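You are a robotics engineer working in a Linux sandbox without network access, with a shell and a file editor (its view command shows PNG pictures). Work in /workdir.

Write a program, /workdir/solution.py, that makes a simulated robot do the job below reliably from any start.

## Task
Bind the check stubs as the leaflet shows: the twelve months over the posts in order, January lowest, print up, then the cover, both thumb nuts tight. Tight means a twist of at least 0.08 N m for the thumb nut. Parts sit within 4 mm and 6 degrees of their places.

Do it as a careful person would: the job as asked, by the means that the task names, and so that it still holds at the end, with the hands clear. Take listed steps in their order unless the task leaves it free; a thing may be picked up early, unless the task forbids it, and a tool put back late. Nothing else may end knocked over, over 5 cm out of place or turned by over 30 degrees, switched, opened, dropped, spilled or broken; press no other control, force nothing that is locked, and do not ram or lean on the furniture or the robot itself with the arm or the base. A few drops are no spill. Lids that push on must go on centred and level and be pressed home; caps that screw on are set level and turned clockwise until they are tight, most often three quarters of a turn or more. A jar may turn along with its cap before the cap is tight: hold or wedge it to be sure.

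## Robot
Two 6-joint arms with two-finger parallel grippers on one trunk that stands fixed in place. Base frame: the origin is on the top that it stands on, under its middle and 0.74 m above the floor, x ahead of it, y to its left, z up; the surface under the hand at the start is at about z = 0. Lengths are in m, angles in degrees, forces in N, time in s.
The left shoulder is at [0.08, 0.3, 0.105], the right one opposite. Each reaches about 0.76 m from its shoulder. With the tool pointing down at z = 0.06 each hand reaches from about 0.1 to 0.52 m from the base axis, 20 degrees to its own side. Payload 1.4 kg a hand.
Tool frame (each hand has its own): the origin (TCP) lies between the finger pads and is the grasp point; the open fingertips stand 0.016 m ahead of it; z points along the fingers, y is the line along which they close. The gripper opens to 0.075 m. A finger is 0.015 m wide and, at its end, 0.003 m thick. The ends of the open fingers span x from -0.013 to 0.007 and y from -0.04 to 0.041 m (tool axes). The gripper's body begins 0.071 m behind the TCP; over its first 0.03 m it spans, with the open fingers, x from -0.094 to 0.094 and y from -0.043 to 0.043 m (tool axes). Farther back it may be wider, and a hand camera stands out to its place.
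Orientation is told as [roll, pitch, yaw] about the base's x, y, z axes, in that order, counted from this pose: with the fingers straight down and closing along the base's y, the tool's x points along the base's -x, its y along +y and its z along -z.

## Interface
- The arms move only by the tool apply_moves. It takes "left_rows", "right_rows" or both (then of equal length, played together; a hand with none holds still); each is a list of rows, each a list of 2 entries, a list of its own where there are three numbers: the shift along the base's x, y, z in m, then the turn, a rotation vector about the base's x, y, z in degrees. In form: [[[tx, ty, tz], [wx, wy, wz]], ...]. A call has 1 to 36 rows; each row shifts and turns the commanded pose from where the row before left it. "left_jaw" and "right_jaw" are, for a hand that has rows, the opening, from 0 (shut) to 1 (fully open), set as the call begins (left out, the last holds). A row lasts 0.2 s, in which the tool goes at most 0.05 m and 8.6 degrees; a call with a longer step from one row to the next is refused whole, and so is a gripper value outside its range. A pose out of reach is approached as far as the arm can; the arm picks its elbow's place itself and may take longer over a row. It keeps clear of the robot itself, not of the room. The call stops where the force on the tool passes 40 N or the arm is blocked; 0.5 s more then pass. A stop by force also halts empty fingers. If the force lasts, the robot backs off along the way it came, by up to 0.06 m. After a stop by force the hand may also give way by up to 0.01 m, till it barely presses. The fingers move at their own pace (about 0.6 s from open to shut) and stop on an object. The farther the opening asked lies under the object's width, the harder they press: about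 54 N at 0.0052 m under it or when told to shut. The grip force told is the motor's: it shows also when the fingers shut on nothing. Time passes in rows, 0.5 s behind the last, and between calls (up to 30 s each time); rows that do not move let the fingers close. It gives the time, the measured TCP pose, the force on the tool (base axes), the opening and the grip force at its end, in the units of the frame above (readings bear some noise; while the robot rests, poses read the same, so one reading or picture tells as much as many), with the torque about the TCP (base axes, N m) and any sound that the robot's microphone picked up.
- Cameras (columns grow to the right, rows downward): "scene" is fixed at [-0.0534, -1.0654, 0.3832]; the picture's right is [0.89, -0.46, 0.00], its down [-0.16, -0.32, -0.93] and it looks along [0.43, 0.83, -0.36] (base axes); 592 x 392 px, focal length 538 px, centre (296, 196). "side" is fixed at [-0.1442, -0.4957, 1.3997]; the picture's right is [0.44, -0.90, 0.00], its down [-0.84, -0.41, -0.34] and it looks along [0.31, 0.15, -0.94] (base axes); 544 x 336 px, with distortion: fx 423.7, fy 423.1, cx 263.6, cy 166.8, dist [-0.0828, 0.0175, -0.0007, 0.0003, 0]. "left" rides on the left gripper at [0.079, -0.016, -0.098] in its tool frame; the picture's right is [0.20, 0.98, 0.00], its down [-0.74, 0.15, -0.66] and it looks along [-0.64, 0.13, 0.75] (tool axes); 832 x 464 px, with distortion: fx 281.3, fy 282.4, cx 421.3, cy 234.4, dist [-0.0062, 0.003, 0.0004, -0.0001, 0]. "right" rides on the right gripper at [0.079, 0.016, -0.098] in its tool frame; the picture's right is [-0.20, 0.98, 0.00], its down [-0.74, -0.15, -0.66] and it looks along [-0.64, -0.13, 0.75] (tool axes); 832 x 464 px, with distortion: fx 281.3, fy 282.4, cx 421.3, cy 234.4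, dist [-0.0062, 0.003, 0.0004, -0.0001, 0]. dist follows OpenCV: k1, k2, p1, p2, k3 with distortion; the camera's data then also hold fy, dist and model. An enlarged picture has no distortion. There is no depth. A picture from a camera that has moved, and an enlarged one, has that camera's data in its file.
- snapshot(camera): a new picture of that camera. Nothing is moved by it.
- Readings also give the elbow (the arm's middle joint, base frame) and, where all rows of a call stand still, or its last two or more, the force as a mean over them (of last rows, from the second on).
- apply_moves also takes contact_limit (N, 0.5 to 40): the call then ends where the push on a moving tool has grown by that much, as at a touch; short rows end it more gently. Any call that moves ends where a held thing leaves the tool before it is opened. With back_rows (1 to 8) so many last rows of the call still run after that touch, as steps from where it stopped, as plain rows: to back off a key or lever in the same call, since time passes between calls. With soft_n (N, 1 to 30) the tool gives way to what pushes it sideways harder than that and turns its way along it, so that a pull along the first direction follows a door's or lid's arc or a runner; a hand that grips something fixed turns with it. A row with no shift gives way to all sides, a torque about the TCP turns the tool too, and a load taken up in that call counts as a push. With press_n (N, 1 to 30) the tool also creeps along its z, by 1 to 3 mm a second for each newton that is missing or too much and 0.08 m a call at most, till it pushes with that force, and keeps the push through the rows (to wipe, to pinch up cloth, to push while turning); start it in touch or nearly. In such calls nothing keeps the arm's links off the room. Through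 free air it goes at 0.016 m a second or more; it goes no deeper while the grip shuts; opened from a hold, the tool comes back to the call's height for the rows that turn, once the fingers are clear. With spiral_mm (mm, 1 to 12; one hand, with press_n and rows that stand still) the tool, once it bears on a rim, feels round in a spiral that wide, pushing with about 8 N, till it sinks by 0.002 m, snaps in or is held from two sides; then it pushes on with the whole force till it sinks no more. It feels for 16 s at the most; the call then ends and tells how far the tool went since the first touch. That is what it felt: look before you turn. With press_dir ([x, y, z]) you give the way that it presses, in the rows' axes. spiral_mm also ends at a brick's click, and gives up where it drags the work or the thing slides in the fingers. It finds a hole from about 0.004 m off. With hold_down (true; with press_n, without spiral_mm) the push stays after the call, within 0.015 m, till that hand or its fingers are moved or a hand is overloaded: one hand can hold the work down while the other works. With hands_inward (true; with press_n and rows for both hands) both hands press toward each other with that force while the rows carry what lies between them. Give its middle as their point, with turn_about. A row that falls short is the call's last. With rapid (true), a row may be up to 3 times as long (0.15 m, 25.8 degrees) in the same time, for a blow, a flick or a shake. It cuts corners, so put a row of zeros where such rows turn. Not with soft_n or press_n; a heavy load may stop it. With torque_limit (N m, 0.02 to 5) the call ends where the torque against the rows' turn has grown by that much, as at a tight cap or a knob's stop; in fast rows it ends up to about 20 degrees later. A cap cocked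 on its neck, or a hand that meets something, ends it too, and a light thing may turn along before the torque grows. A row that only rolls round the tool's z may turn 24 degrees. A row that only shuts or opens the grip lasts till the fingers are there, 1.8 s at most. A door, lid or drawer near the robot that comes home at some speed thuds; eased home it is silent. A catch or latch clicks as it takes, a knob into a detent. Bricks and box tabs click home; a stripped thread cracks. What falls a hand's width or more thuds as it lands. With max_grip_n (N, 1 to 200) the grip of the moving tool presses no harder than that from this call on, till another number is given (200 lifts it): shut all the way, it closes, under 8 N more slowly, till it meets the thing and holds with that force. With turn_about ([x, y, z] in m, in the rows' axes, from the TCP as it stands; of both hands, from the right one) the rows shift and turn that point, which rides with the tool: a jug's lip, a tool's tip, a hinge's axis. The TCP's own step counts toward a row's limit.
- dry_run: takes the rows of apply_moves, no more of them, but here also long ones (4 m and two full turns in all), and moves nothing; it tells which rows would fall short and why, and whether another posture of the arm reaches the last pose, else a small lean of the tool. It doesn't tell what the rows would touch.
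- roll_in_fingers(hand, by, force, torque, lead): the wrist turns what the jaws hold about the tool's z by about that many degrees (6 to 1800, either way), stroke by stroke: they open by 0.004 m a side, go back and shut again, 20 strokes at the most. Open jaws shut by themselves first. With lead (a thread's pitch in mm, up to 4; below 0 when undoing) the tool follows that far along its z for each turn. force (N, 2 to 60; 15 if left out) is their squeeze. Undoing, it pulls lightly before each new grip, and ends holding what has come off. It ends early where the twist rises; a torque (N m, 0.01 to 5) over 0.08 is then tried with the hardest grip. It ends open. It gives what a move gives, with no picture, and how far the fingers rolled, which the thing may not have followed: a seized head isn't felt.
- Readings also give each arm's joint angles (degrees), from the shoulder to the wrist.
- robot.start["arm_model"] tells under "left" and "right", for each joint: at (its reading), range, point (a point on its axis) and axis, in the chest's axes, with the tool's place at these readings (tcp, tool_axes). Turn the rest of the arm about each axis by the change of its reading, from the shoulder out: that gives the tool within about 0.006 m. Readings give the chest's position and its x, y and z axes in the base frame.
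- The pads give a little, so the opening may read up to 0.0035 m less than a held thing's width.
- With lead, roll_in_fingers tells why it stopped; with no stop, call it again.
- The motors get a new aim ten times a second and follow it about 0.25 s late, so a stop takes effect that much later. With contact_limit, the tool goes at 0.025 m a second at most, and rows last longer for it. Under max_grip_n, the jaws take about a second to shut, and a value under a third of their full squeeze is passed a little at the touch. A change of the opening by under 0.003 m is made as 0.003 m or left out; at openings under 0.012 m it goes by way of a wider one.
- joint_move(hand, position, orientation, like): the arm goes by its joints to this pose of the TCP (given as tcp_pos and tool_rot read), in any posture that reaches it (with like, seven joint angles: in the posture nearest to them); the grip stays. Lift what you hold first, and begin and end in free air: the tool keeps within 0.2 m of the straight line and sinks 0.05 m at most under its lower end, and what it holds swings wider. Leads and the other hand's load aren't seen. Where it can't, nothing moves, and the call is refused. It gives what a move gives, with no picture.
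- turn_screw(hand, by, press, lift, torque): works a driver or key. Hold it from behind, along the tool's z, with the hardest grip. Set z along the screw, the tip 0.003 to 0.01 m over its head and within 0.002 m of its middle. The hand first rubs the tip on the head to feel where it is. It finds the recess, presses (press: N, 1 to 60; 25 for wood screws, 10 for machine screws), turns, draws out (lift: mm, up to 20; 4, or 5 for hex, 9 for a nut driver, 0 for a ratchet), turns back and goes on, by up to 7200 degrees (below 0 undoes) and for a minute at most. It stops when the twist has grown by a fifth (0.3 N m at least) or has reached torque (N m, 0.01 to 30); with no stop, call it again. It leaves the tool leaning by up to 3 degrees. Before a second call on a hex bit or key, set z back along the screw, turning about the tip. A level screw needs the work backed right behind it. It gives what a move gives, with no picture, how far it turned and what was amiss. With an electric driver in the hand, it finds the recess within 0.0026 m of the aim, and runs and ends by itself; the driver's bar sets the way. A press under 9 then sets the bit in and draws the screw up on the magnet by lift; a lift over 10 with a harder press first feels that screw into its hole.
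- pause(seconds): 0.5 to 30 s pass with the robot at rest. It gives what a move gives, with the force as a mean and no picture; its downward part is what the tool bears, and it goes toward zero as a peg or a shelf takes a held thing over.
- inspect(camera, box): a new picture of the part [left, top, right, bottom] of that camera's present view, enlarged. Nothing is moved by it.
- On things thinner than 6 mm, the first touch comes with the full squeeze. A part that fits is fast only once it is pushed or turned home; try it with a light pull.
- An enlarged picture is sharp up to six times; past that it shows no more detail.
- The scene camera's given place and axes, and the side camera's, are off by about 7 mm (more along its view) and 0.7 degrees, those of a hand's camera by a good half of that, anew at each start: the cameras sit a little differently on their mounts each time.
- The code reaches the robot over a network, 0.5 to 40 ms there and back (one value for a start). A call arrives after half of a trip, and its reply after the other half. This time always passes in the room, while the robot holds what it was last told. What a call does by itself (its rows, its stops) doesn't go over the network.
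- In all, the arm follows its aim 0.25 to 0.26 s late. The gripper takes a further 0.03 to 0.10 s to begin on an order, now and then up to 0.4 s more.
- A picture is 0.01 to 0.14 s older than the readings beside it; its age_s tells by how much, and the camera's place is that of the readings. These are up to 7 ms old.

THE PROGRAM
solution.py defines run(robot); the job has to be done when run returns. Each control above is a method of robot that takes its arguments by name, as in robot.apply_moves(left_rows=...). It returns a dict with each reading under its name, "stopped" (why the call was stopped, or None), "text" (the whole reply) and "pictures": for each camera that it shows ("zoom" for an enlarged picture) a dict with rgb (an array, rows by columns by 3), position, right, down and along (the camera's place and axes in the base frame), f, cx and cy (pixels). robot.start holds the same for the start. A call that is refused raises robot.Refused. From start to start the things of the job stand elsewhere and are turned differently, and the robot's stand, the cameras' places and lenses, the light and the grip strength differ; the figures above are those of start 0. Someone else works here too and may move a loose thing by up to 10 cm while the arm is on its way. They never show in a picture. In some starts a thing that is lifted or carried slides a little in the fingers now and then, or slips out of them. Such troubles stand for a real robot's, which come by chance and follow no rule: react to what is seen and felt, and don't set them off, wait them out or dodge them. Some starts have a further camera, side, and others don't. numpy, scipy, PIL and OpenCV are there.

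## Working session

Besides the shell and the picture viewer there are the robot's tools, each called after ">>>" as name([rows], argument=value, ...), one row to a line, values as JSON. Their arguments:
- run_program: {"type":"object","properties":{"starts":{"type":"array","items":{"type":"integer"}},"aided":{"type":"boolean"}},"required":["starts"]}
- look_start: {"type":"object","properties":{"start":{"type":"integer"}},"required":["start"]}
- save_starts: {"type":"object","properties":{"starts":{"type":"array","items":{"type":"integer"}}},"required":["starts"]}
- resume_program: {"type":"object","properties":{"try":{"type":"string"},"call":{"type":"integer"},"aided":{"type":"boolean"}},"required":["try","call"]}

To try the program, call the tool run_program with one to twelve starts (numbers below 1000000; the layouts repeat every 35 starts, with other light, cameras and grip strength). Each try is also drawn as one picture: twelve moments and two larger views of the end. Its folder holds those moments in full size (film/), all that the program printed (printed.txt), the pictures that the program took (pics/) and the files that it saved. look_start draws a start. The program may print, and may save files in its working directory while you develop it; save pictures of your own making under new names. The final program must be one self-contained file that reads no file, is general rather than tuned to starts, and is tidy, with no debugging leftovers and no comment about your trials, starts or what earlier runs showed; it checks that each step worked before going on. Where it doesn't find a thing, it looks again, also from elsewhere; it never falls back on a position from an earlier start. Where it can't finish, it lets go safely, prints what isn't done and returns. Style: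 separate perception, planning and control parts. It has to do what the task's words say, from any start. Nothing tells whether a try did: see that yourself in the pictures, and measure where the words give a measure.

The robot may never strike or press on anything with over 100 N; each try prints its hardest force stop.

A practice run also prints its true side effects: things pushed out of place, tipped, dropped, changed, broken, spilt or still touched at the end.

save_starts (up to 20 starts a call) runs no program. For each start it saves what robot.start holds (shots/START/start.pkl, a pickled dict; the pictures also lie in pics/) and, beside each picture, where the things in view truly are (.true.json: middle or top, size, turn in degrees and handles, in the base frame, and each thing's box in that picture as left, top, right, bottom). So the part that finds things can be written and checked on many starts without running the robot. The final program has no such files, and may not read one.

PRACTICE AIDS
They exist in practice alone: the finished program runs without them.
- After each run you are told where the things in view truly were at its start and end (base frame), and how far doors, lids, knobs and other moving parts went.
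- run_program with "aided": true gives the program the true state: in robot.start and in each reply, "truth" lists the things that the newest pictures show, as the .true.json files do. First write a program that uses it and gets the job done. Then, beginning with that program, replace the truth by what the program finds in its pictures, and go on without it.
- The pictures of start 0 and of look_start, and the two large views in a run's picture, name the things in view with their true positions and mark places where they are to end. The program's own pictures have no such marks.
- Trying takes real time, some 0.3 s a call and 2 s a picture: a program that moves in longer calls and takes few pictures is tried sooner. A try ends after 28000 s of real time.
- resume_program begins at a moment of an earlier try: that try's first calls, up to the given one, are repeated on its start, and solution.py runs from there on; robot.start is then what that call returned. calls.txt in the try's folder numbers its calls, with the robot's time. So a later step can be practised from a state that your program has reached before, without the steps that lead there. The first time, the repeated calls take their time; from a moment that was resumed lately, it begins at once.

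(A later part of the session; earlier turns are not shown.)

View /workdir/dev/lay0.png

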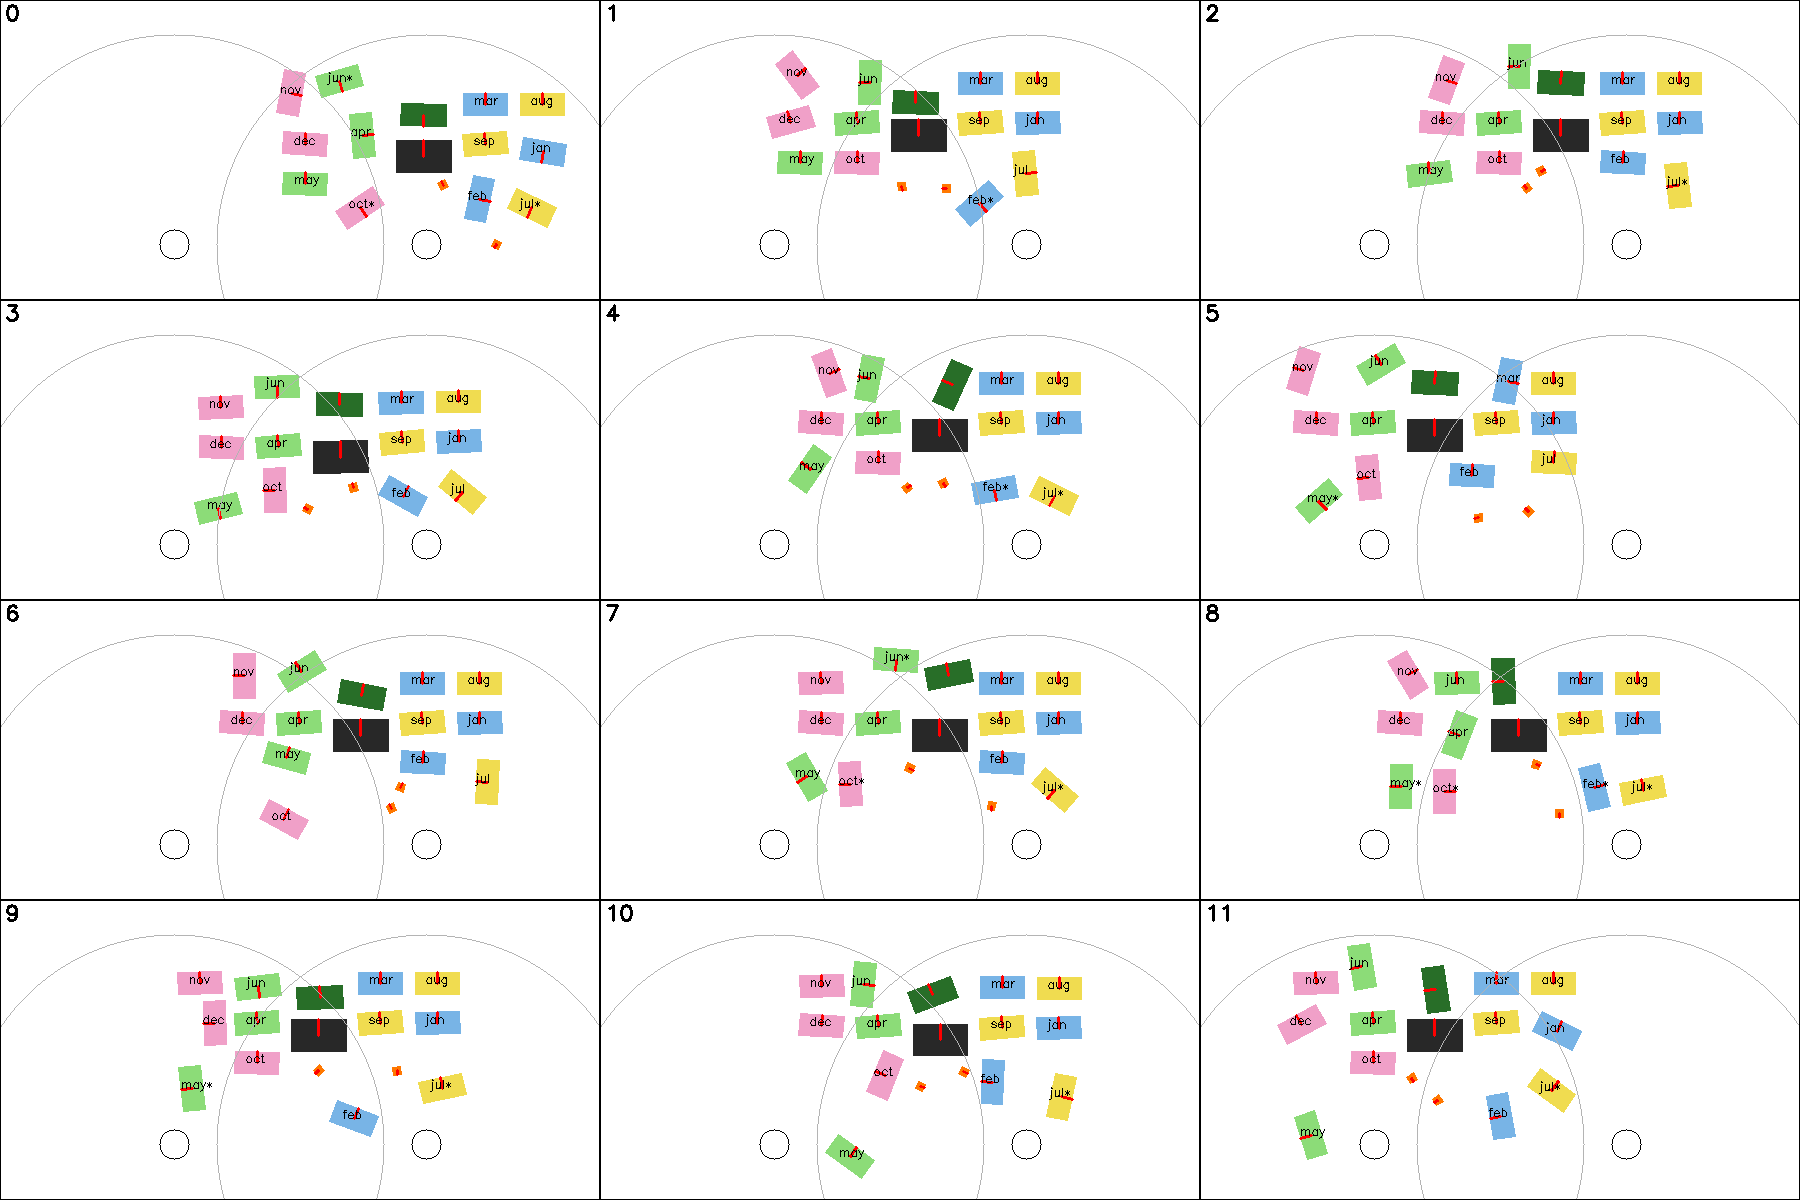

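View /workdir/dev/sc0.png

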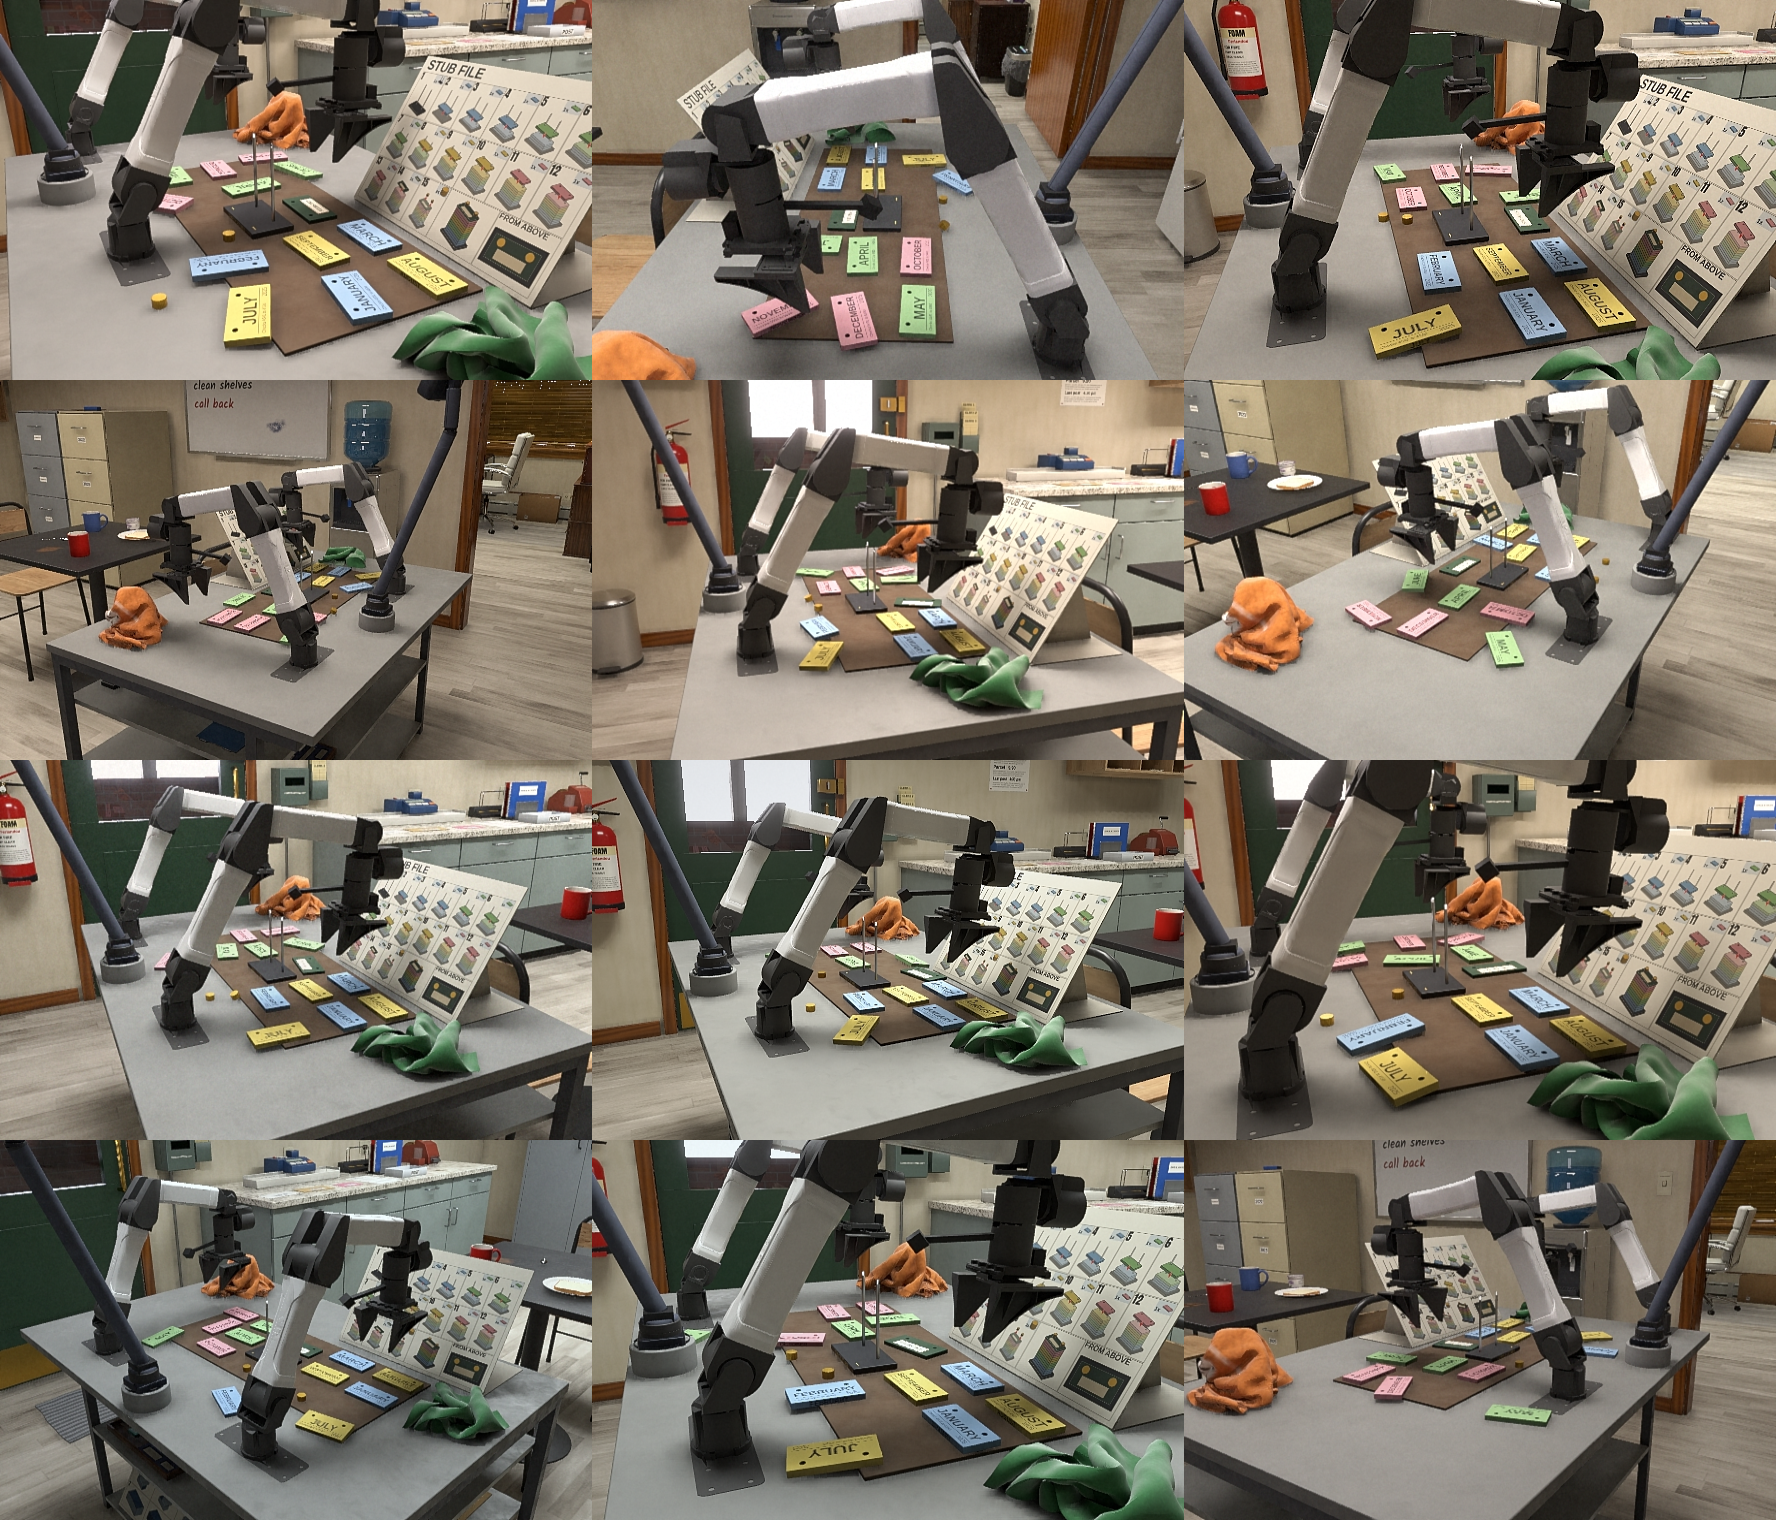

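View /workdir/dev/lay1.png

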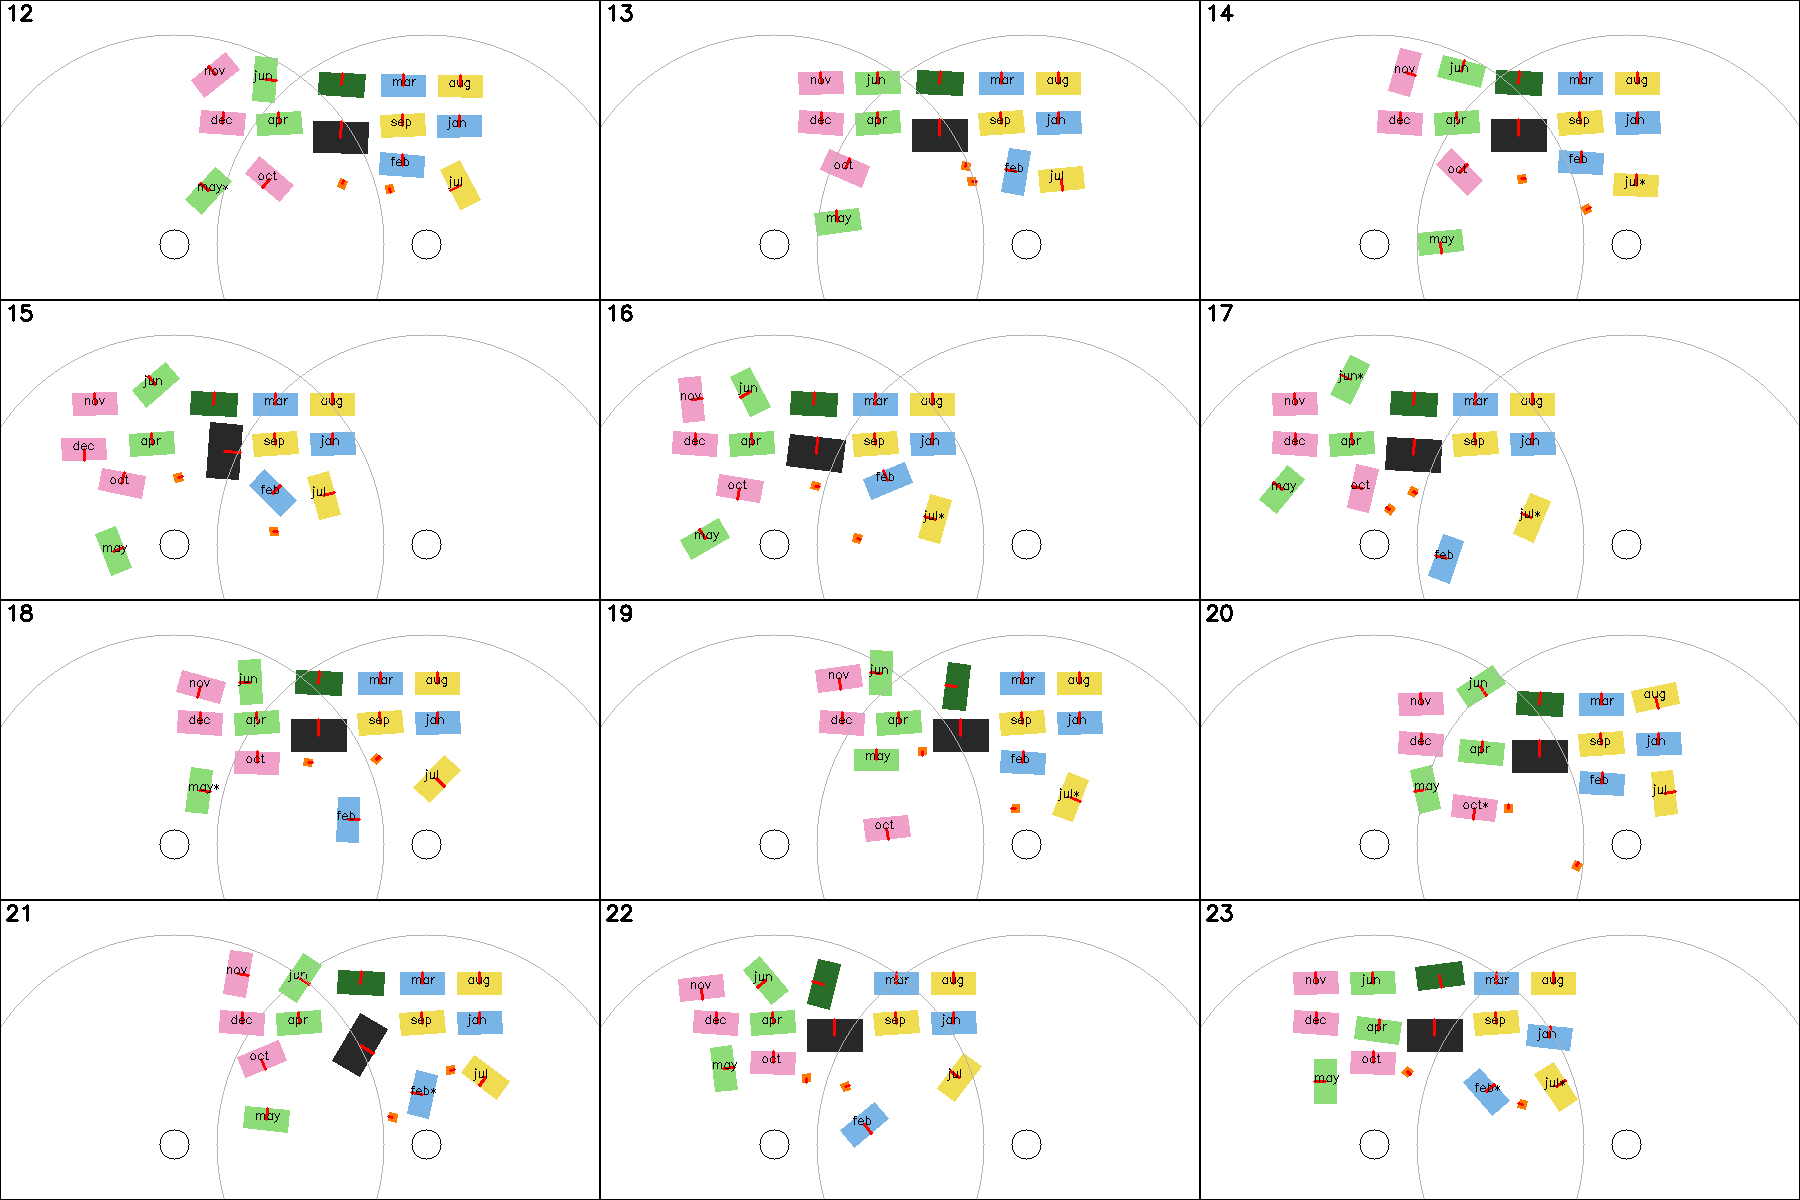

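View /workdir/dev/lay2.png

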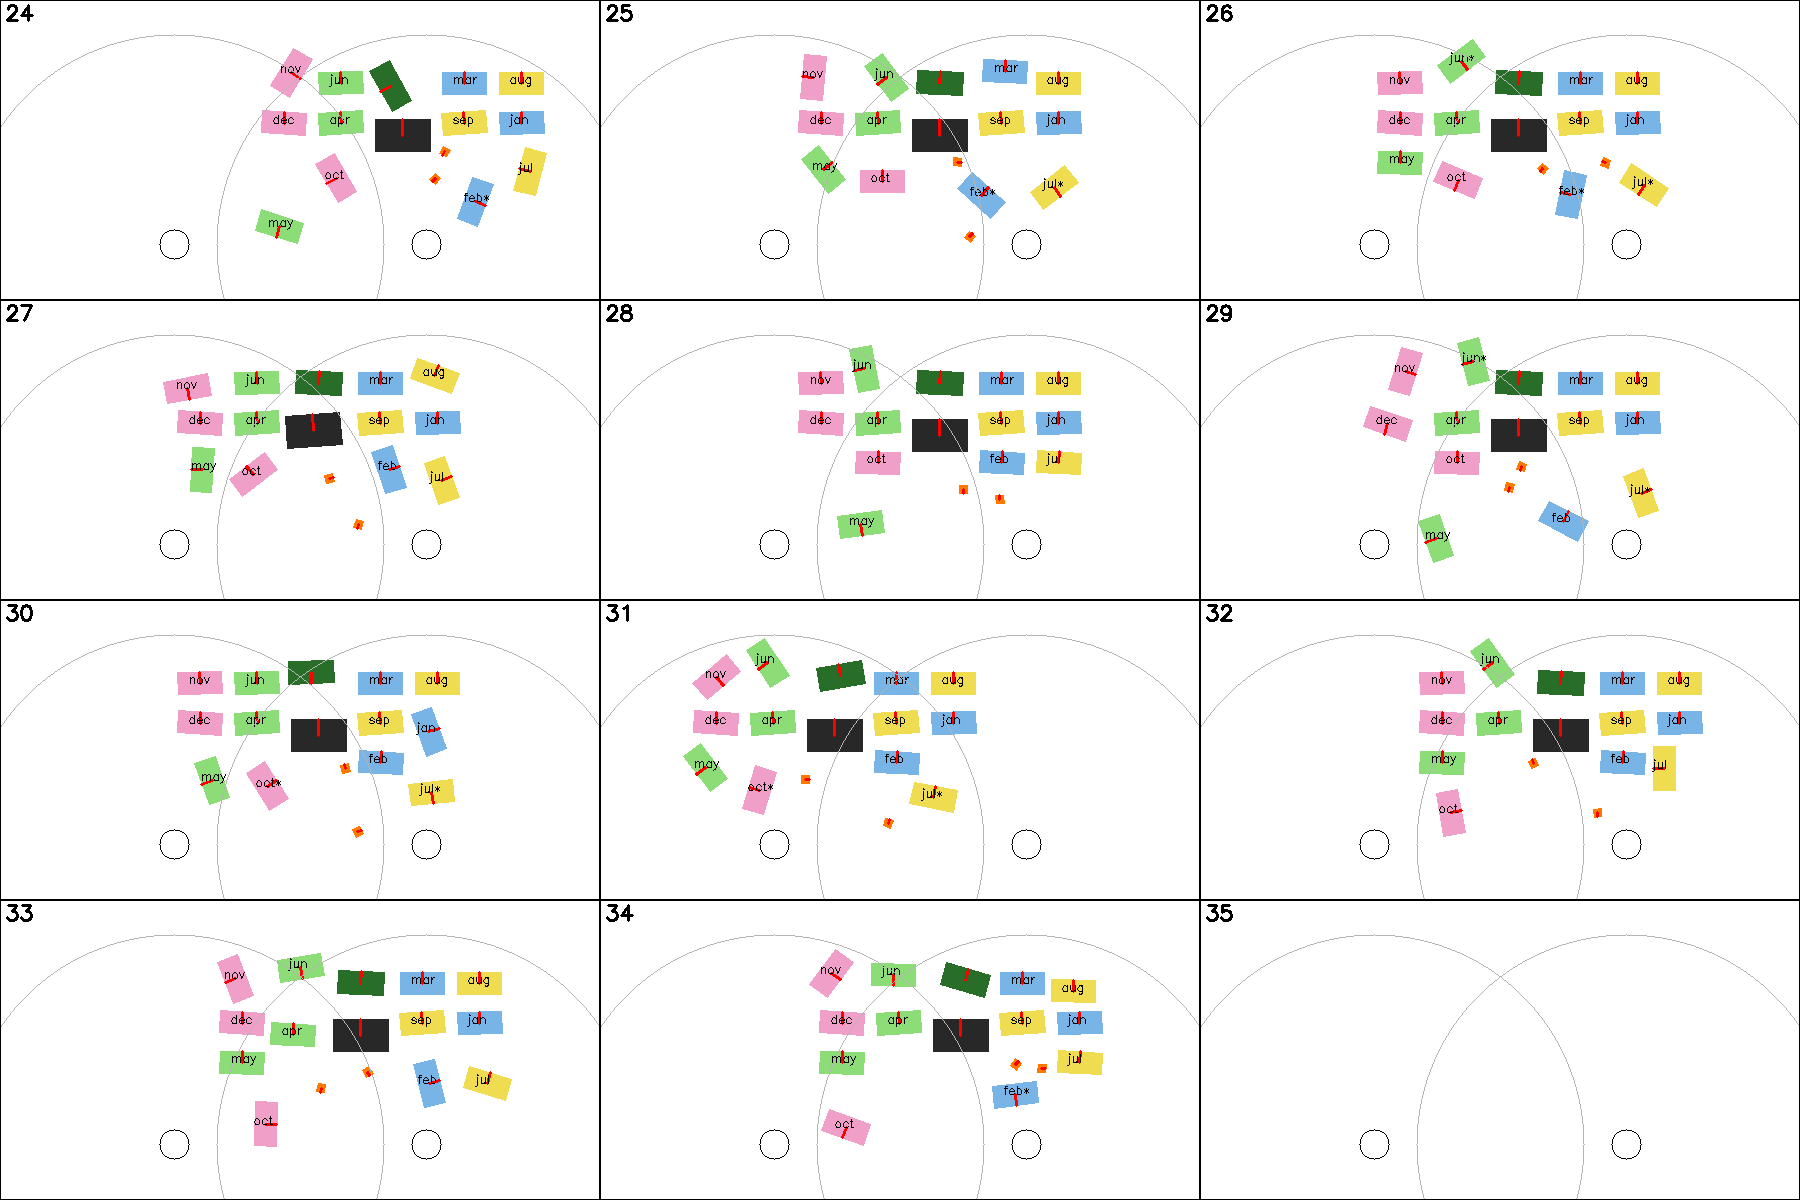

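View /workdir/dev/sd1.png

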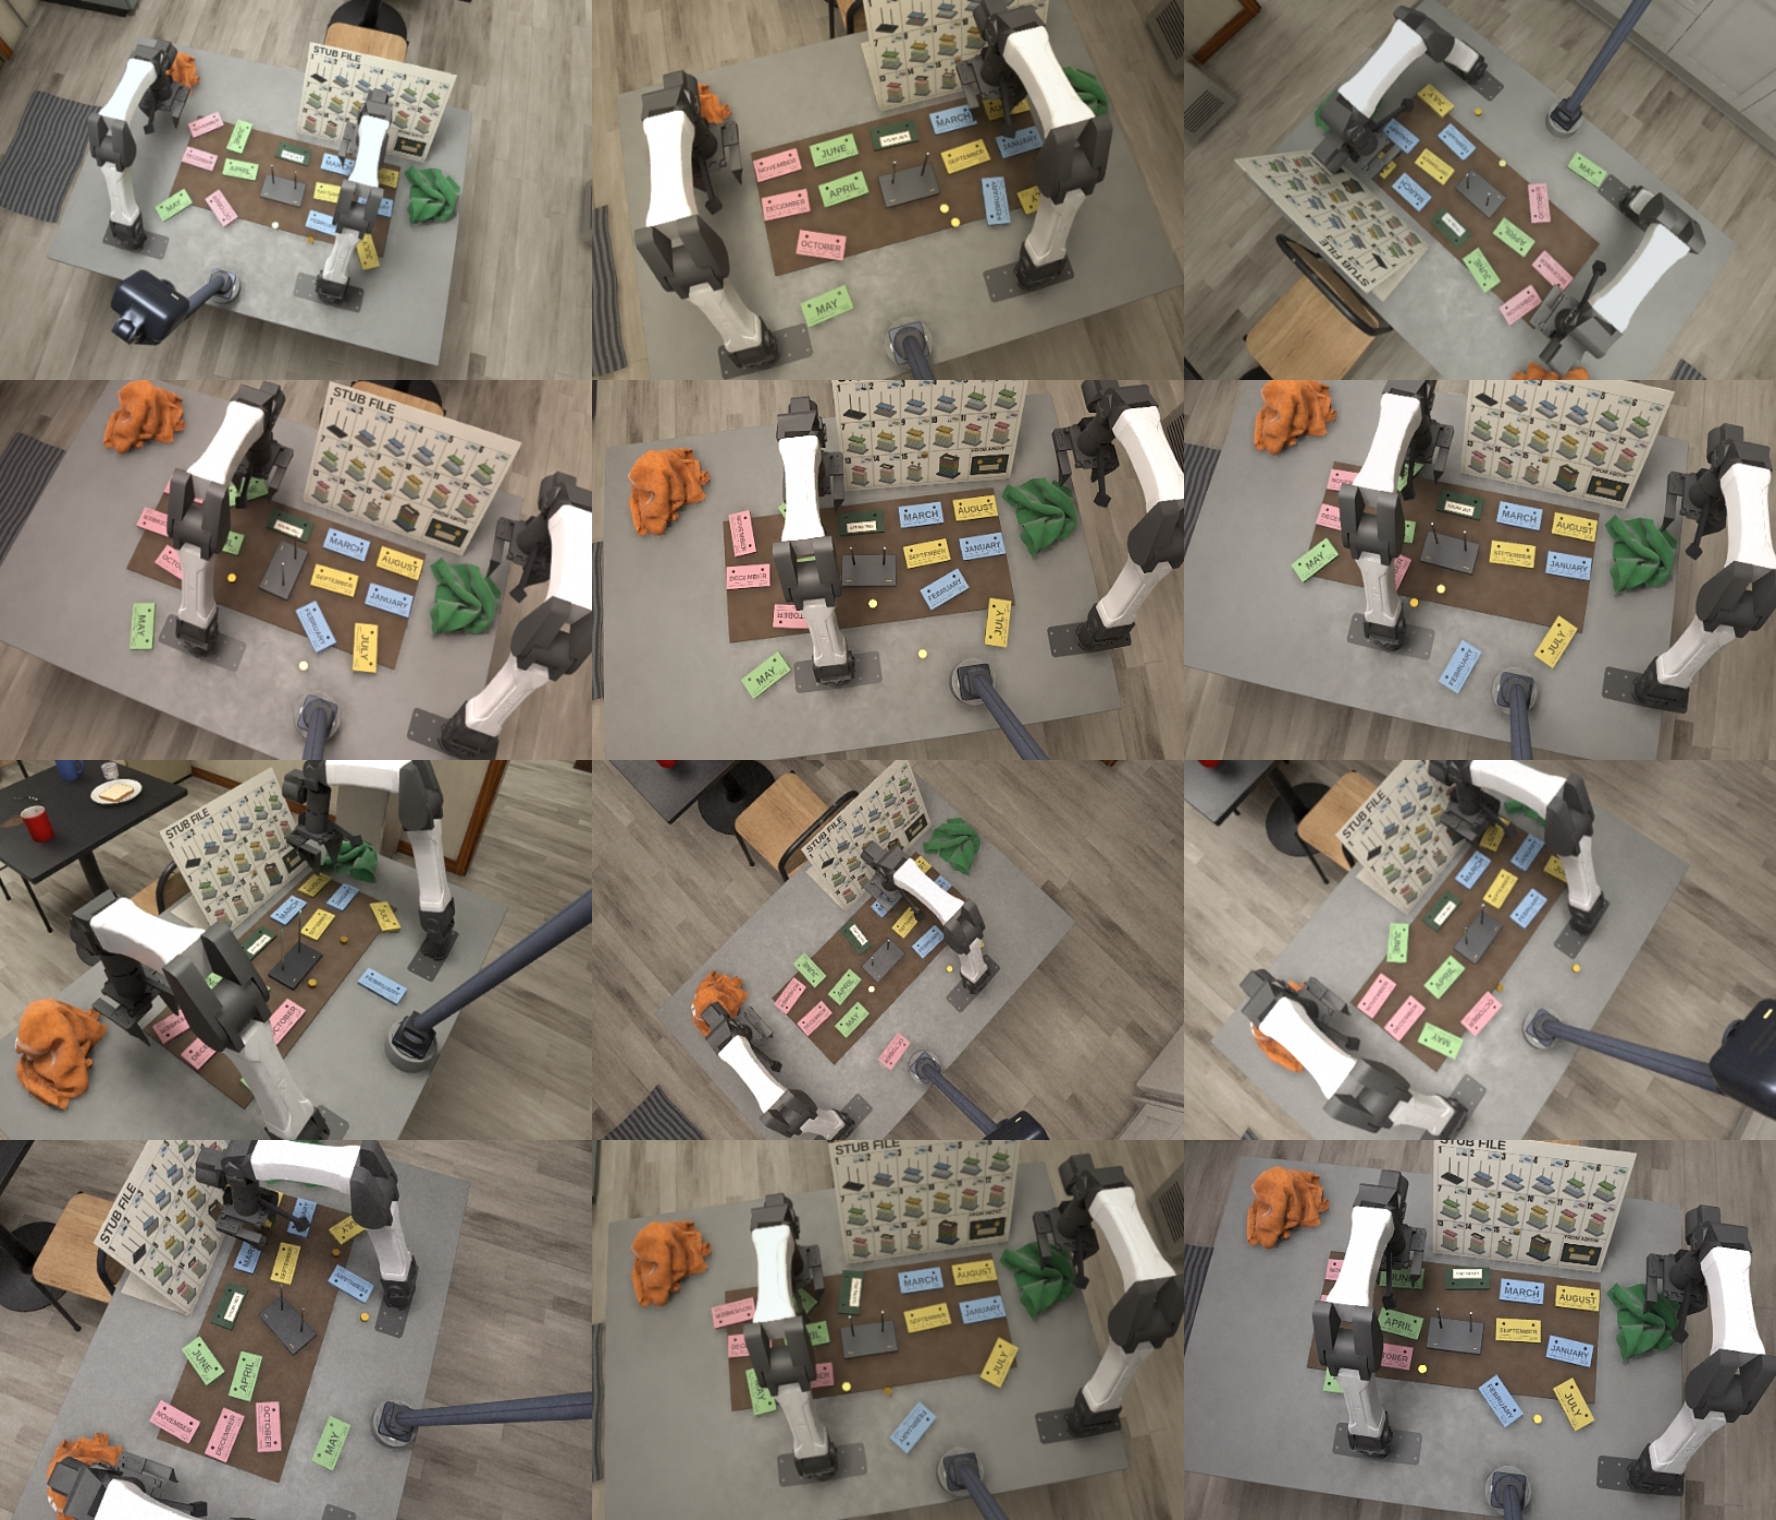

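```bash
cd /workdir; cat > solution.py <<'E'
import numpy as np, pickle, os, sys, time, inspect as insp
from scipy.spatial.transform import Rotation as Ro
R0=np.diag([-1.,1,-1])
def rot(rpy): return Ro.from_euler('xyz',rpy,degrees=True).as_matrix()@R0
def run(robot):
    print(os.getcwd(), sys.version, [a for a in dir(robot) if not a.startswith('_')])
    log=[]
    last=[robot.start]
    def show(r,tag):
        print(tag,r.get('clock'),r.get('right_tcp_pos'),r.get('right_tool_rot'),r.get('right_wrist_force'),r.get('right_joint angles'),r['stopped'],list(r.get('pictures',{})))
        log.append((tag,r))
        if 'right_tcp_pos' in r: last[0]=r
    def go(p,rpy,tag):
        r=last[0]
        d=np.array(p)-r['right_tcp_pos']; w=Ro.from_matrix(rot(rpy)@rot(r['right_tool_rot']).T).as_rotvec(degrees=True)
        n=int(max(1,np.ceil(np.linalg.norm(d)/.03),np.ceil(np.linalg.norm(w)/7)))
        t=time.time()
        r=robot.apply_moves(right_rows=[[list(d/n),list(w/n)]]*n)
        print('want',p,rpy,'real',time.time()-t)
        show(r,tag); return r
    def zoom(cam,box,tag):
        t=time.time()
        r=robot.inspect(camera=cam,box=box); print(r['text'], time.time()-t); log.append((tag,r))
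        print({a:(b if a!='rgb' else b.shape) for a,b in r['pictures']['zoom'].items()})
    r=go([.36,-.3,.25],[0,0,0],'up'); print(r['text'])
    for i in range(2):
        show(robot.apply_moves(right_rows=[[[0,0,0],[0,0,0]]]),'still')
    for i in range(4):
        show(robot.apply_moves(right_rows=[[[0.001,0,0],[0,0,0]]]),'x+1')
    for i in range(4):
        show(robot.apply_moves(right_rows=[[[0,0.001,0],[0,0,0]]]),'y+1')
    r=robot.snapshot(camera='right'); print(r['text']); show(r,'snap')
    zoom('right',[0,100,400,464],'leaf')
    go([.33,-.095,.22],[0,0,0],'file')
    r=robot.snapshot(camera='right'); show(r,'snap')
    go([.25,-.095,.19],[0,0,0],'file2')
    r=robot.snapshot(camera='right'); show(r,'snap')
    zoom('right',[280,0,560,280],'filez')
    go([.35,-.24,.19],[0,0,0],'sep')
    go([.35,-.24,.06],[0,0,0],'sep')
    r=robot.snapshot(camera='right'); show(r,'snap')
    zoom('right',[280,0,560,200],'sepz')
    print(robot.dry_run(right_rows=[[[0,0,.15],[0,0,0]],[[0,.3,0],[0,0,0]],[[0,.2,0],[0,0,0]]]))
    pickle.dump(log,open('log.pkl','wb'))
E
```

```text
(no output)
```

>>> run_program(starts=[13], aided=true)

```text
start 13: the program ran to its end; ended at 13 s after 23 calls; force stops 0; side effects: none; picture: runs/004_start13/film.png
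truly, at the start (base frame, m): stub file middle [0.32, -0.095, 0.081], turned -90.0 degrees; january stub pad middle [0.35, -0.378, 0.011], turned -88.0 degrees; february stub pad middle [0.234, -0.277, 0.011], turned -10.0 degrees; march stub pad middle [0.445, -0.242, 0.011], turned -90.0 degrees; april stub pad middle [0.35, 0.052, 0.011], turned -86.0 degrees; may stub pad middle [0.115, 0.148, 0.005], turned -83.0 degrees; june stub pad middle [0.445, 0.052, 0.011], turned -88.0 degrees; july stub pad middle [0.215, -0.384, 0.011], turned 95.0 degrees; august stub pad middle [0.445, -0.378, 0.011], turned -90.0 degrees; september stub pad middle [0.35, -0.242, 0.011], turned -86.0 degrees; october stub pad middle [0.242, 0.13, 0.011], turned -113.0 degrees; november stub pad middle [0.445, 0.188, 0.011], turned -88.0 degrees; december stub pad middle [0.35, 0.188, 0.011], turned -93.0 degrees; stub file cover middle [0.445, -0.095, 0.01], turned -92.0 degrees; thumb nut middle [0.211, -0.172, 0.013], turned -175.0 degrees; thumb nut middle [0.247, -0.157, 0.013], turned -102.0 degrees
truly, at the end (base frame, m): stub file middle [0.32, -0.095, 0.081], turned -90.0 degrees; january stub pad middle [0.35, -0.378, 0.011], turned -88.0 degrees; february stub pad middle [0.234, -0.277, 0.011], turned -10.0 degrees; march stub pad middle [0.445, -0.242, 0.011], turned -90.0 degrees; april stub pad middle [0.35, 0.052, 0.011], turned -86.0 degrees; may stub pad middle [0.115, 0.148, 0.005], turned -83.0 degrees; june stub pad middle [0.445, 0.052, 0.011], turned -88.0 degrees; july stub pad middle [0.215, -0.384, 0.011], turned 95.0 degrees; august stub pad middle [0.445, -0.378, 0.011], turned -90.0 degrees; september stub pad middle [0.35, -0.242, 0.011], turned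 -86.0 degrees; october stub pad middle [0.242, 0.13, 0.011], turned -113.0 degrees; november stub pad middle [0.445, 0.188, 0.011], turned -88.0 degrees; december stub pad middle [0.35, 0.188, 0.011], turned -93.0 degrees; stub file cover middle [0.445, -0.095, 0.01], turned -92.0 degrees; thumb nut middle [0.211, -0.172, 0.013], turned -175.0 degrees; thumb nut middle [0.247, -0.157, 0.013], turned -102.0 degrees
 1: joint 4 at its end (1 is at the shoulder); short by 0.04 m and 0.0 degrees; no clear posture reaches the last pose from here)', 'truth': [{'name': 'stub file', 'centre': [0.32, -0.095, 0.081], 'size': [0.13, 0.075, 0.149], 'yaw': -90.0, 'tilt': 0, 'foot_top_z': [0.006, 0.155]}, {'name': 'january stub pad', 'centre': [0.35, -0.378, 0.011], 'size': [0.105, 0.052, 0.01], 'yaw': -88.0, 'tilt': 0, 'foot_top_z': [0.006, 0.016]}, {'name': 'february stub pad', 'centre': [0.234, -0.277, 0.011], 'size': [0.105, 0.052, 0.01], 'yaw': -10.0, 'tilt': 0, 'foot_top_z': [0.006, 0.016]}, {'name': 'march stub pad', 'centre': [0.445, -0.242, 0.011], 'size': [0.105, 0.052, 0.01], 'yaw': -90.0, 'tilt': 0, 'foot_top_z': [0.006, 0.016]}, {'name': 'april stub pad', 'centre': [0.35, 0.052, 0.011], 'size': [0.105, 0.052, 0.01], 'yaw': -86.0, 'tilt': 0, 'foot_top_z': [0.006, 0.016]}, {'name': 'may stub pad', 'centre': [0.115, 0.148, 0.005], 'size': [0.105, 0.052, 0.01], 'yaw': -83.0, 'tilt': 0, 'foot_top_z': [0.0, 0.01]}, {'name': 'june stub pad', 'centre': [0.445, 0.052, 0.011], 'size': [0.105, 0.052, 0.01], 'yaw': -88.0, 'tilt': 0, 'foot_top_z': [0.006, 0.016]}, {'name': 'july stub pad', 'centre': [0.215, -0.384, 0.011], 'size': [0.105, 0.052, 0.01], 'yaw': 95.0, 'tilt': 0, 'foot_top_z': [0.006, 0.016]}, {'name': 'august stub pad', 'centre': [0.445, -0.378, 0.011], 'size': [0.105,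 0.052, 0.01], 'yaw': -90.0, 'tilt': 0, 'foot_top_z': [0.006, 0.016]}, {'name': 'september stub pad', 'centre': [0.35, -0.242, 0.011], 'size': [0.105, 0.052, 0.01], 'yaw': -86.0, 'tilt': 0, 'foot_top_z': [0.006, 0.016]}, {'name': 'october stub pad', 'centre': [0.242, 0.13, 0.011], 'size': [0.105, 0.052, 0.01], 'yaw': -113.0, 'tilt': 0, 'foot_top_z': [0.006, 0.016]}, {'name': 'november stub pad', 'centre': [0.445, 0.188, 0.011], 'size': [0.105, 0.052, 0.01], 'yaw': -88.0, 'tilt': 0, 'foot_top_z': [0.006, 0.016]}, {'name': 'december stub pad', 'centre': [0.35, 0.188, 0.011], 'size': [0.105, 0.052, 0.01], 'yaw': -93.0, 'tilt': 0, 'foot_top_z': [0.006, 0.016]}, {'name': 'stub file cover', 'centre': [0.445, -0.095, 0.01], 'size': [0.109, 0.054, 0.008], 'yaw': -92.0, 'tilt': 0, 'foot_top_z': [0.006, 0.014]}, {'name': 'thumb nut', 'centre': [0.211, -0.172, 0.013], 'size': [0.019, 0.019, 0.013], 'yaw': -175.0, 'tilt': 0, 'foot_top_z': [0.006, 0.019]}, {'name': 'thumb nut', 'centre': [0.247, -0.157, 0.013], 'size': [0.019, 0.019, 0.013], 'yaw': -102.0, 'tilt': 0, 'foot_top_z': [0.006, 0.019]}], 'pictures': {}}
```

```bash
cd /workdir/runs/004_start13; ls . pics; cut -c1-700 printed.txt; cat calls.txt | cut -c1-200 | head -30
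```

```text
.:
calls.txt
film
film.png
log.pkl
pics
printed.txt
solution.py

pics:
000_left.json
000_left.png
000_right.json
000_right.png
000_scene.json
000_scene.png
000_side.json
000_side.png
013_right.json
013_right.png
014_zoom.json
014_zoom.png
016_right.json
016_right.png
019_right.json
019_right.png
020_zoom.json
020_zoom.png
023_right.json
023_right.png
024_zoom.json
024_zoom.png
/workdir/runs/004_start13 3.13.15 (main, Aug  5 2026, 12:25:43) [GCC 15.3.0] ['Refused', 'start']
want [0.36, -0.3, 0.25] [0, 0, 0] real 0.7468187808990479
up 1.0 [0.3866, -0.2974, 0.1517] [0.2, 1.2, 0.1] [3.4, -0.2, 0.8] [0.4, 24.0, 0.0, 69.5, 87.7, 89.8, 0.3] None []
clock: 1.0
left_tcp_pos: [0.3986, 0.2964, 0.1169]
left_tool_rot: [-0.2, 1.0, -0.1]
left_wrist_force: [0.0, 0.1, 0.5]
left_torque: [0.0, -0.02, 0.02]
left_width: 0.075
left_grasp_force: 0.1
left_joint angles: [0.4, 25.8, 0.0, 74.8, 80.4, 89.8, 0.4]
left_elbow: [0.1952, 0.2989, 0.3431]
right_tcp_pos: [0.3866, -0.2974, 0.1517]
right_tool_rot: [0.2, 1.2, 0.1]
right_wrist_force: [3.4, -0.2, 0.8]
right_torque: [0.05, 0.02, 0.04]
right_width: 0.075
right_grasp_force: 0.1
right_joint angles: [0.4, 24.0, 0.0, 69.5, 87.7, 89.8, 0.3]
right_elbow: [0.1871, -0.299, 0.3462]
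right hand out of reach, approached as far as the arm can: row 2 (row 2: joint 4 at its end (1 is at the shoulder); short by 0.02 m and 0.0 degrees)
right joints allow a turn about the tool's z of: [120.0, -120.0]
chest position: [0.0001, 0.0, 0.105]
chest axes: [[1.0, 0.0, 0.0], [0.0, 1.0, 0.0], [0.0, 0.0, 1.0]]
still 1.7 [0.3866, -0.2977, 0.1521] [0.2, 1.1, 0.0] [1.1, 0.9, -0.7] [0.3, 23.9, 0.0, 69.5, 87.7, 89.8, 0.3] None []
still 2.4 [0.3866, -0.2977, 0.1521] [0.2, 1.1, 0.0] [0.8, 0.8, -1.1] [0.3, 23.9, 0.0, 69.5, 87.7, 89.8, 0.3] None []
x+1 3.2 [0.3868, -0.2975, 0.152] [0.2, 1.1, 0.0] [1.4, -0.9, 0.0] [0.3, 23.9, 0.0, 69.5, 87.7, 89.8, 0.3] None []
x+1 3.9 [0.3871, -0.2972, 0.1524] [0.2, 1.0, 0.0] [-0.6, -0.3, 0.2] [0.3, 24.0, 0.0, 69.4, 87.7, 89.8, 0.3] None []
x+1 4.6 [0.3877, -0.2976, 0.1527] [0.2, 0.9, 0.0] [-1.3, -0.5, -0.3] [0.3, 24.1, 0.0, 69.2, 87.7, 89.8, 0.3] None []
x+1 5.3 [0.3888, -0.2975, 0.153] [0.2, 0.7, 0.0] [-1.5, 0.1, -0.5] [0.3, 24.2, 0.0, 68.8, 87.7, 89.8, 0.3] None []
y+1 6.1 [0.3893, -0.2968, 0.1529] [0.2, 0.8, 0.0] [-1.3, -0.8, -0.8] [0.4, 24.4, 0.0, 68.7, 87.7, 89.8, 0.4] None []
y+1 6.8 [0.3892, -0.2963, 0.1529] [0.2, 0.8, 0.0] [-0.6, 0.4, -0.1] [0.5, 24.4, 0.0, 68.7, 87.7, 89.8, 0.5] None []
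y+1 7.5 [0.3894, -0.296, 0.1528] [0.2, 0.8, 0.0] [-0.1, -0.2, -0.5] [0.5, 24.4, 0.0, 68.7, 87.7, 89.8, 0.6] None []
y+1 8.3 [0.3894, -0.2944, 0.153] [0.2, 0.8, 0.0] [-1.3, -0.1, -0.1] [0.7, 24.4, 0.0, 68.7, 87.8, 89.8, 0.8] None []
taken
snap None None None None None None ['right']
1.27 times; it has an f, cx and cy of its own 0.4519469738006592
{'position': array([ 0.3127, -0.2781,  0.2522]), 'right': array([ 2.051e-01,  9.788e-01, -2.000e-04]), 'down': array([ 0.7473, -0.1564,  0.6458]), 'along': array([ 0.6321, -0.1326, -0.7634]), 'f': 356.6, 'cx': 538.5, 'cy': 170.3, 'age_s': 0.017, 'rgb': (461, 832, 3)}
want [0.33, -0.095, 0.22] [0, 0, 0] real 0.5628385543823242
file 9.1 [0.3873, -0.2859, 0.1534] [0.1, 0.8, 0.1] [4.9, -0.1, 2.0] [2.1, 23.9, 0.0, 69.2, 87.7, 89.9, 2.0] None []
snap None None None None None None ['right']
want [0.25, -0.095, 0.19] [0, 0, 0] real 1.2131803035736084
file2 10.8 [0.2902, -0.1507, 0.1762] [0.4, -0.1, -0.2] [0.3, 1.0, 0.0] [28.3, 9.5, 0.0, 82.5, 87.7, 89.7, 28.5] None []
snap None None None None None None ['right']
1.65 times; it has an f, cx and cy of its own 0.5718190670013428
{'position': array([ 0.2119, -0.1345,  0.2744]), 'right': array([0.2074, 0.9783, 0.0065]), 'down': array([ 0.7369, -0.1606,  0.6567]), 'along': array([ 0.6435, -0.1314, -0.7541]), 'f': 463.0, 'cx': 418.0, 'cy': 385.9, 'age_s': 0.048, 'rgb': (461, 832, 3)}
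want [0.35, -0.24, 0.19] [0, 0, 0] real 0.5651679039001465
sep 11.6 [0.2979, -0.1653, 0.1768] [0.3, -0.1, -0.2] [1.3, 1.9, 1.6] [25.4, 9.6, 0.0, 82.3, 87.8, 89.8, 25.6] None []
want [0.35, -0.24, 0.06] [0, 0, 0] real 1.022430658340454
sep 13.2 [0.3499, -0.2404, 0.0631] [0.0, -0.7, 0.2] [0.6, 1.5, 0.9] [10.2, 15.5, 0.0, 101.0, 62.8, 90.2, 10.1] None []
snap None None None None None None ['right']
2.30 times; it has an f, cx and cy of its own 0.5205082893371582
{'position': array([ 0.2707, -0.2237,  0.1601]), 'right': array([0.2016, 0.9795, 0.0012]), 'down': array([ 0.7311, -0.1514,  0.6653]), 'along': array([ 0.6518, -0.1332, -0.7465]), 'f': 647.2, 'cx': 418.8, 'cy': 539.5, 'age_s': 0.048, 'rgb': (461, 832, 3)}
{'stopped': None, 'text': 'right hand would fall short: row 1, 2, 3 (row 1: joint 4 at its end (1 is at the shoulder); short by 0.04 m and 0.0 degrees; no clear posture reaches the last pose from here)', 'right hand would fall short': 'row 1, 2, 3 (row 1: joint 4 at its end (1 is at the shoulder); short by 0.04 m and 0.0 degrees; no clear posture reaches the last pose from here)', 'truth': [{'name': 'stub file', 'centre': [0.32, -0.095, 0.081], 'size': [0.13, 0.075, 0.149], 'yaw': -90.0, 'tilt': 0, 'foot_top_z': [0.006, 0.155]}, {'name': 'january stub pad', 'centre': [0.35, -0.378, 0.011], 'size': [0.105, 0.052, 0.01], 'yaw': -88.0, 'tilt': 0, 'foot_top_z': [0.006, 0.016]}, {'name': 'februar
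1 1.0 s apply_moves
2 1.7 s apply_moves
3 2.4 s apply_moves
4 3.2 s apply_moves
5 3.9 s apply_moves
6 4.6 s apply_moves
7 5.3 s apply_moves
8 6.1 s apply_moves
9 6.8 s apply_moves
10 7.5 s apply_moves
11 8.3 s apply_moves
12 8.3 s snapshot
13 8.3 s inspect
14 9.1 s apply_moves
15 9.1 s snapshot
16 10.8 s apply_moves
17 10.9 s snapshot
18 10.9 s inspect
19 11.6 s apply_moves
20 13.2 s apply_moves
21 13.2 s snapshot
22 13.2 s inspect
23 13.2 s dry_run
```

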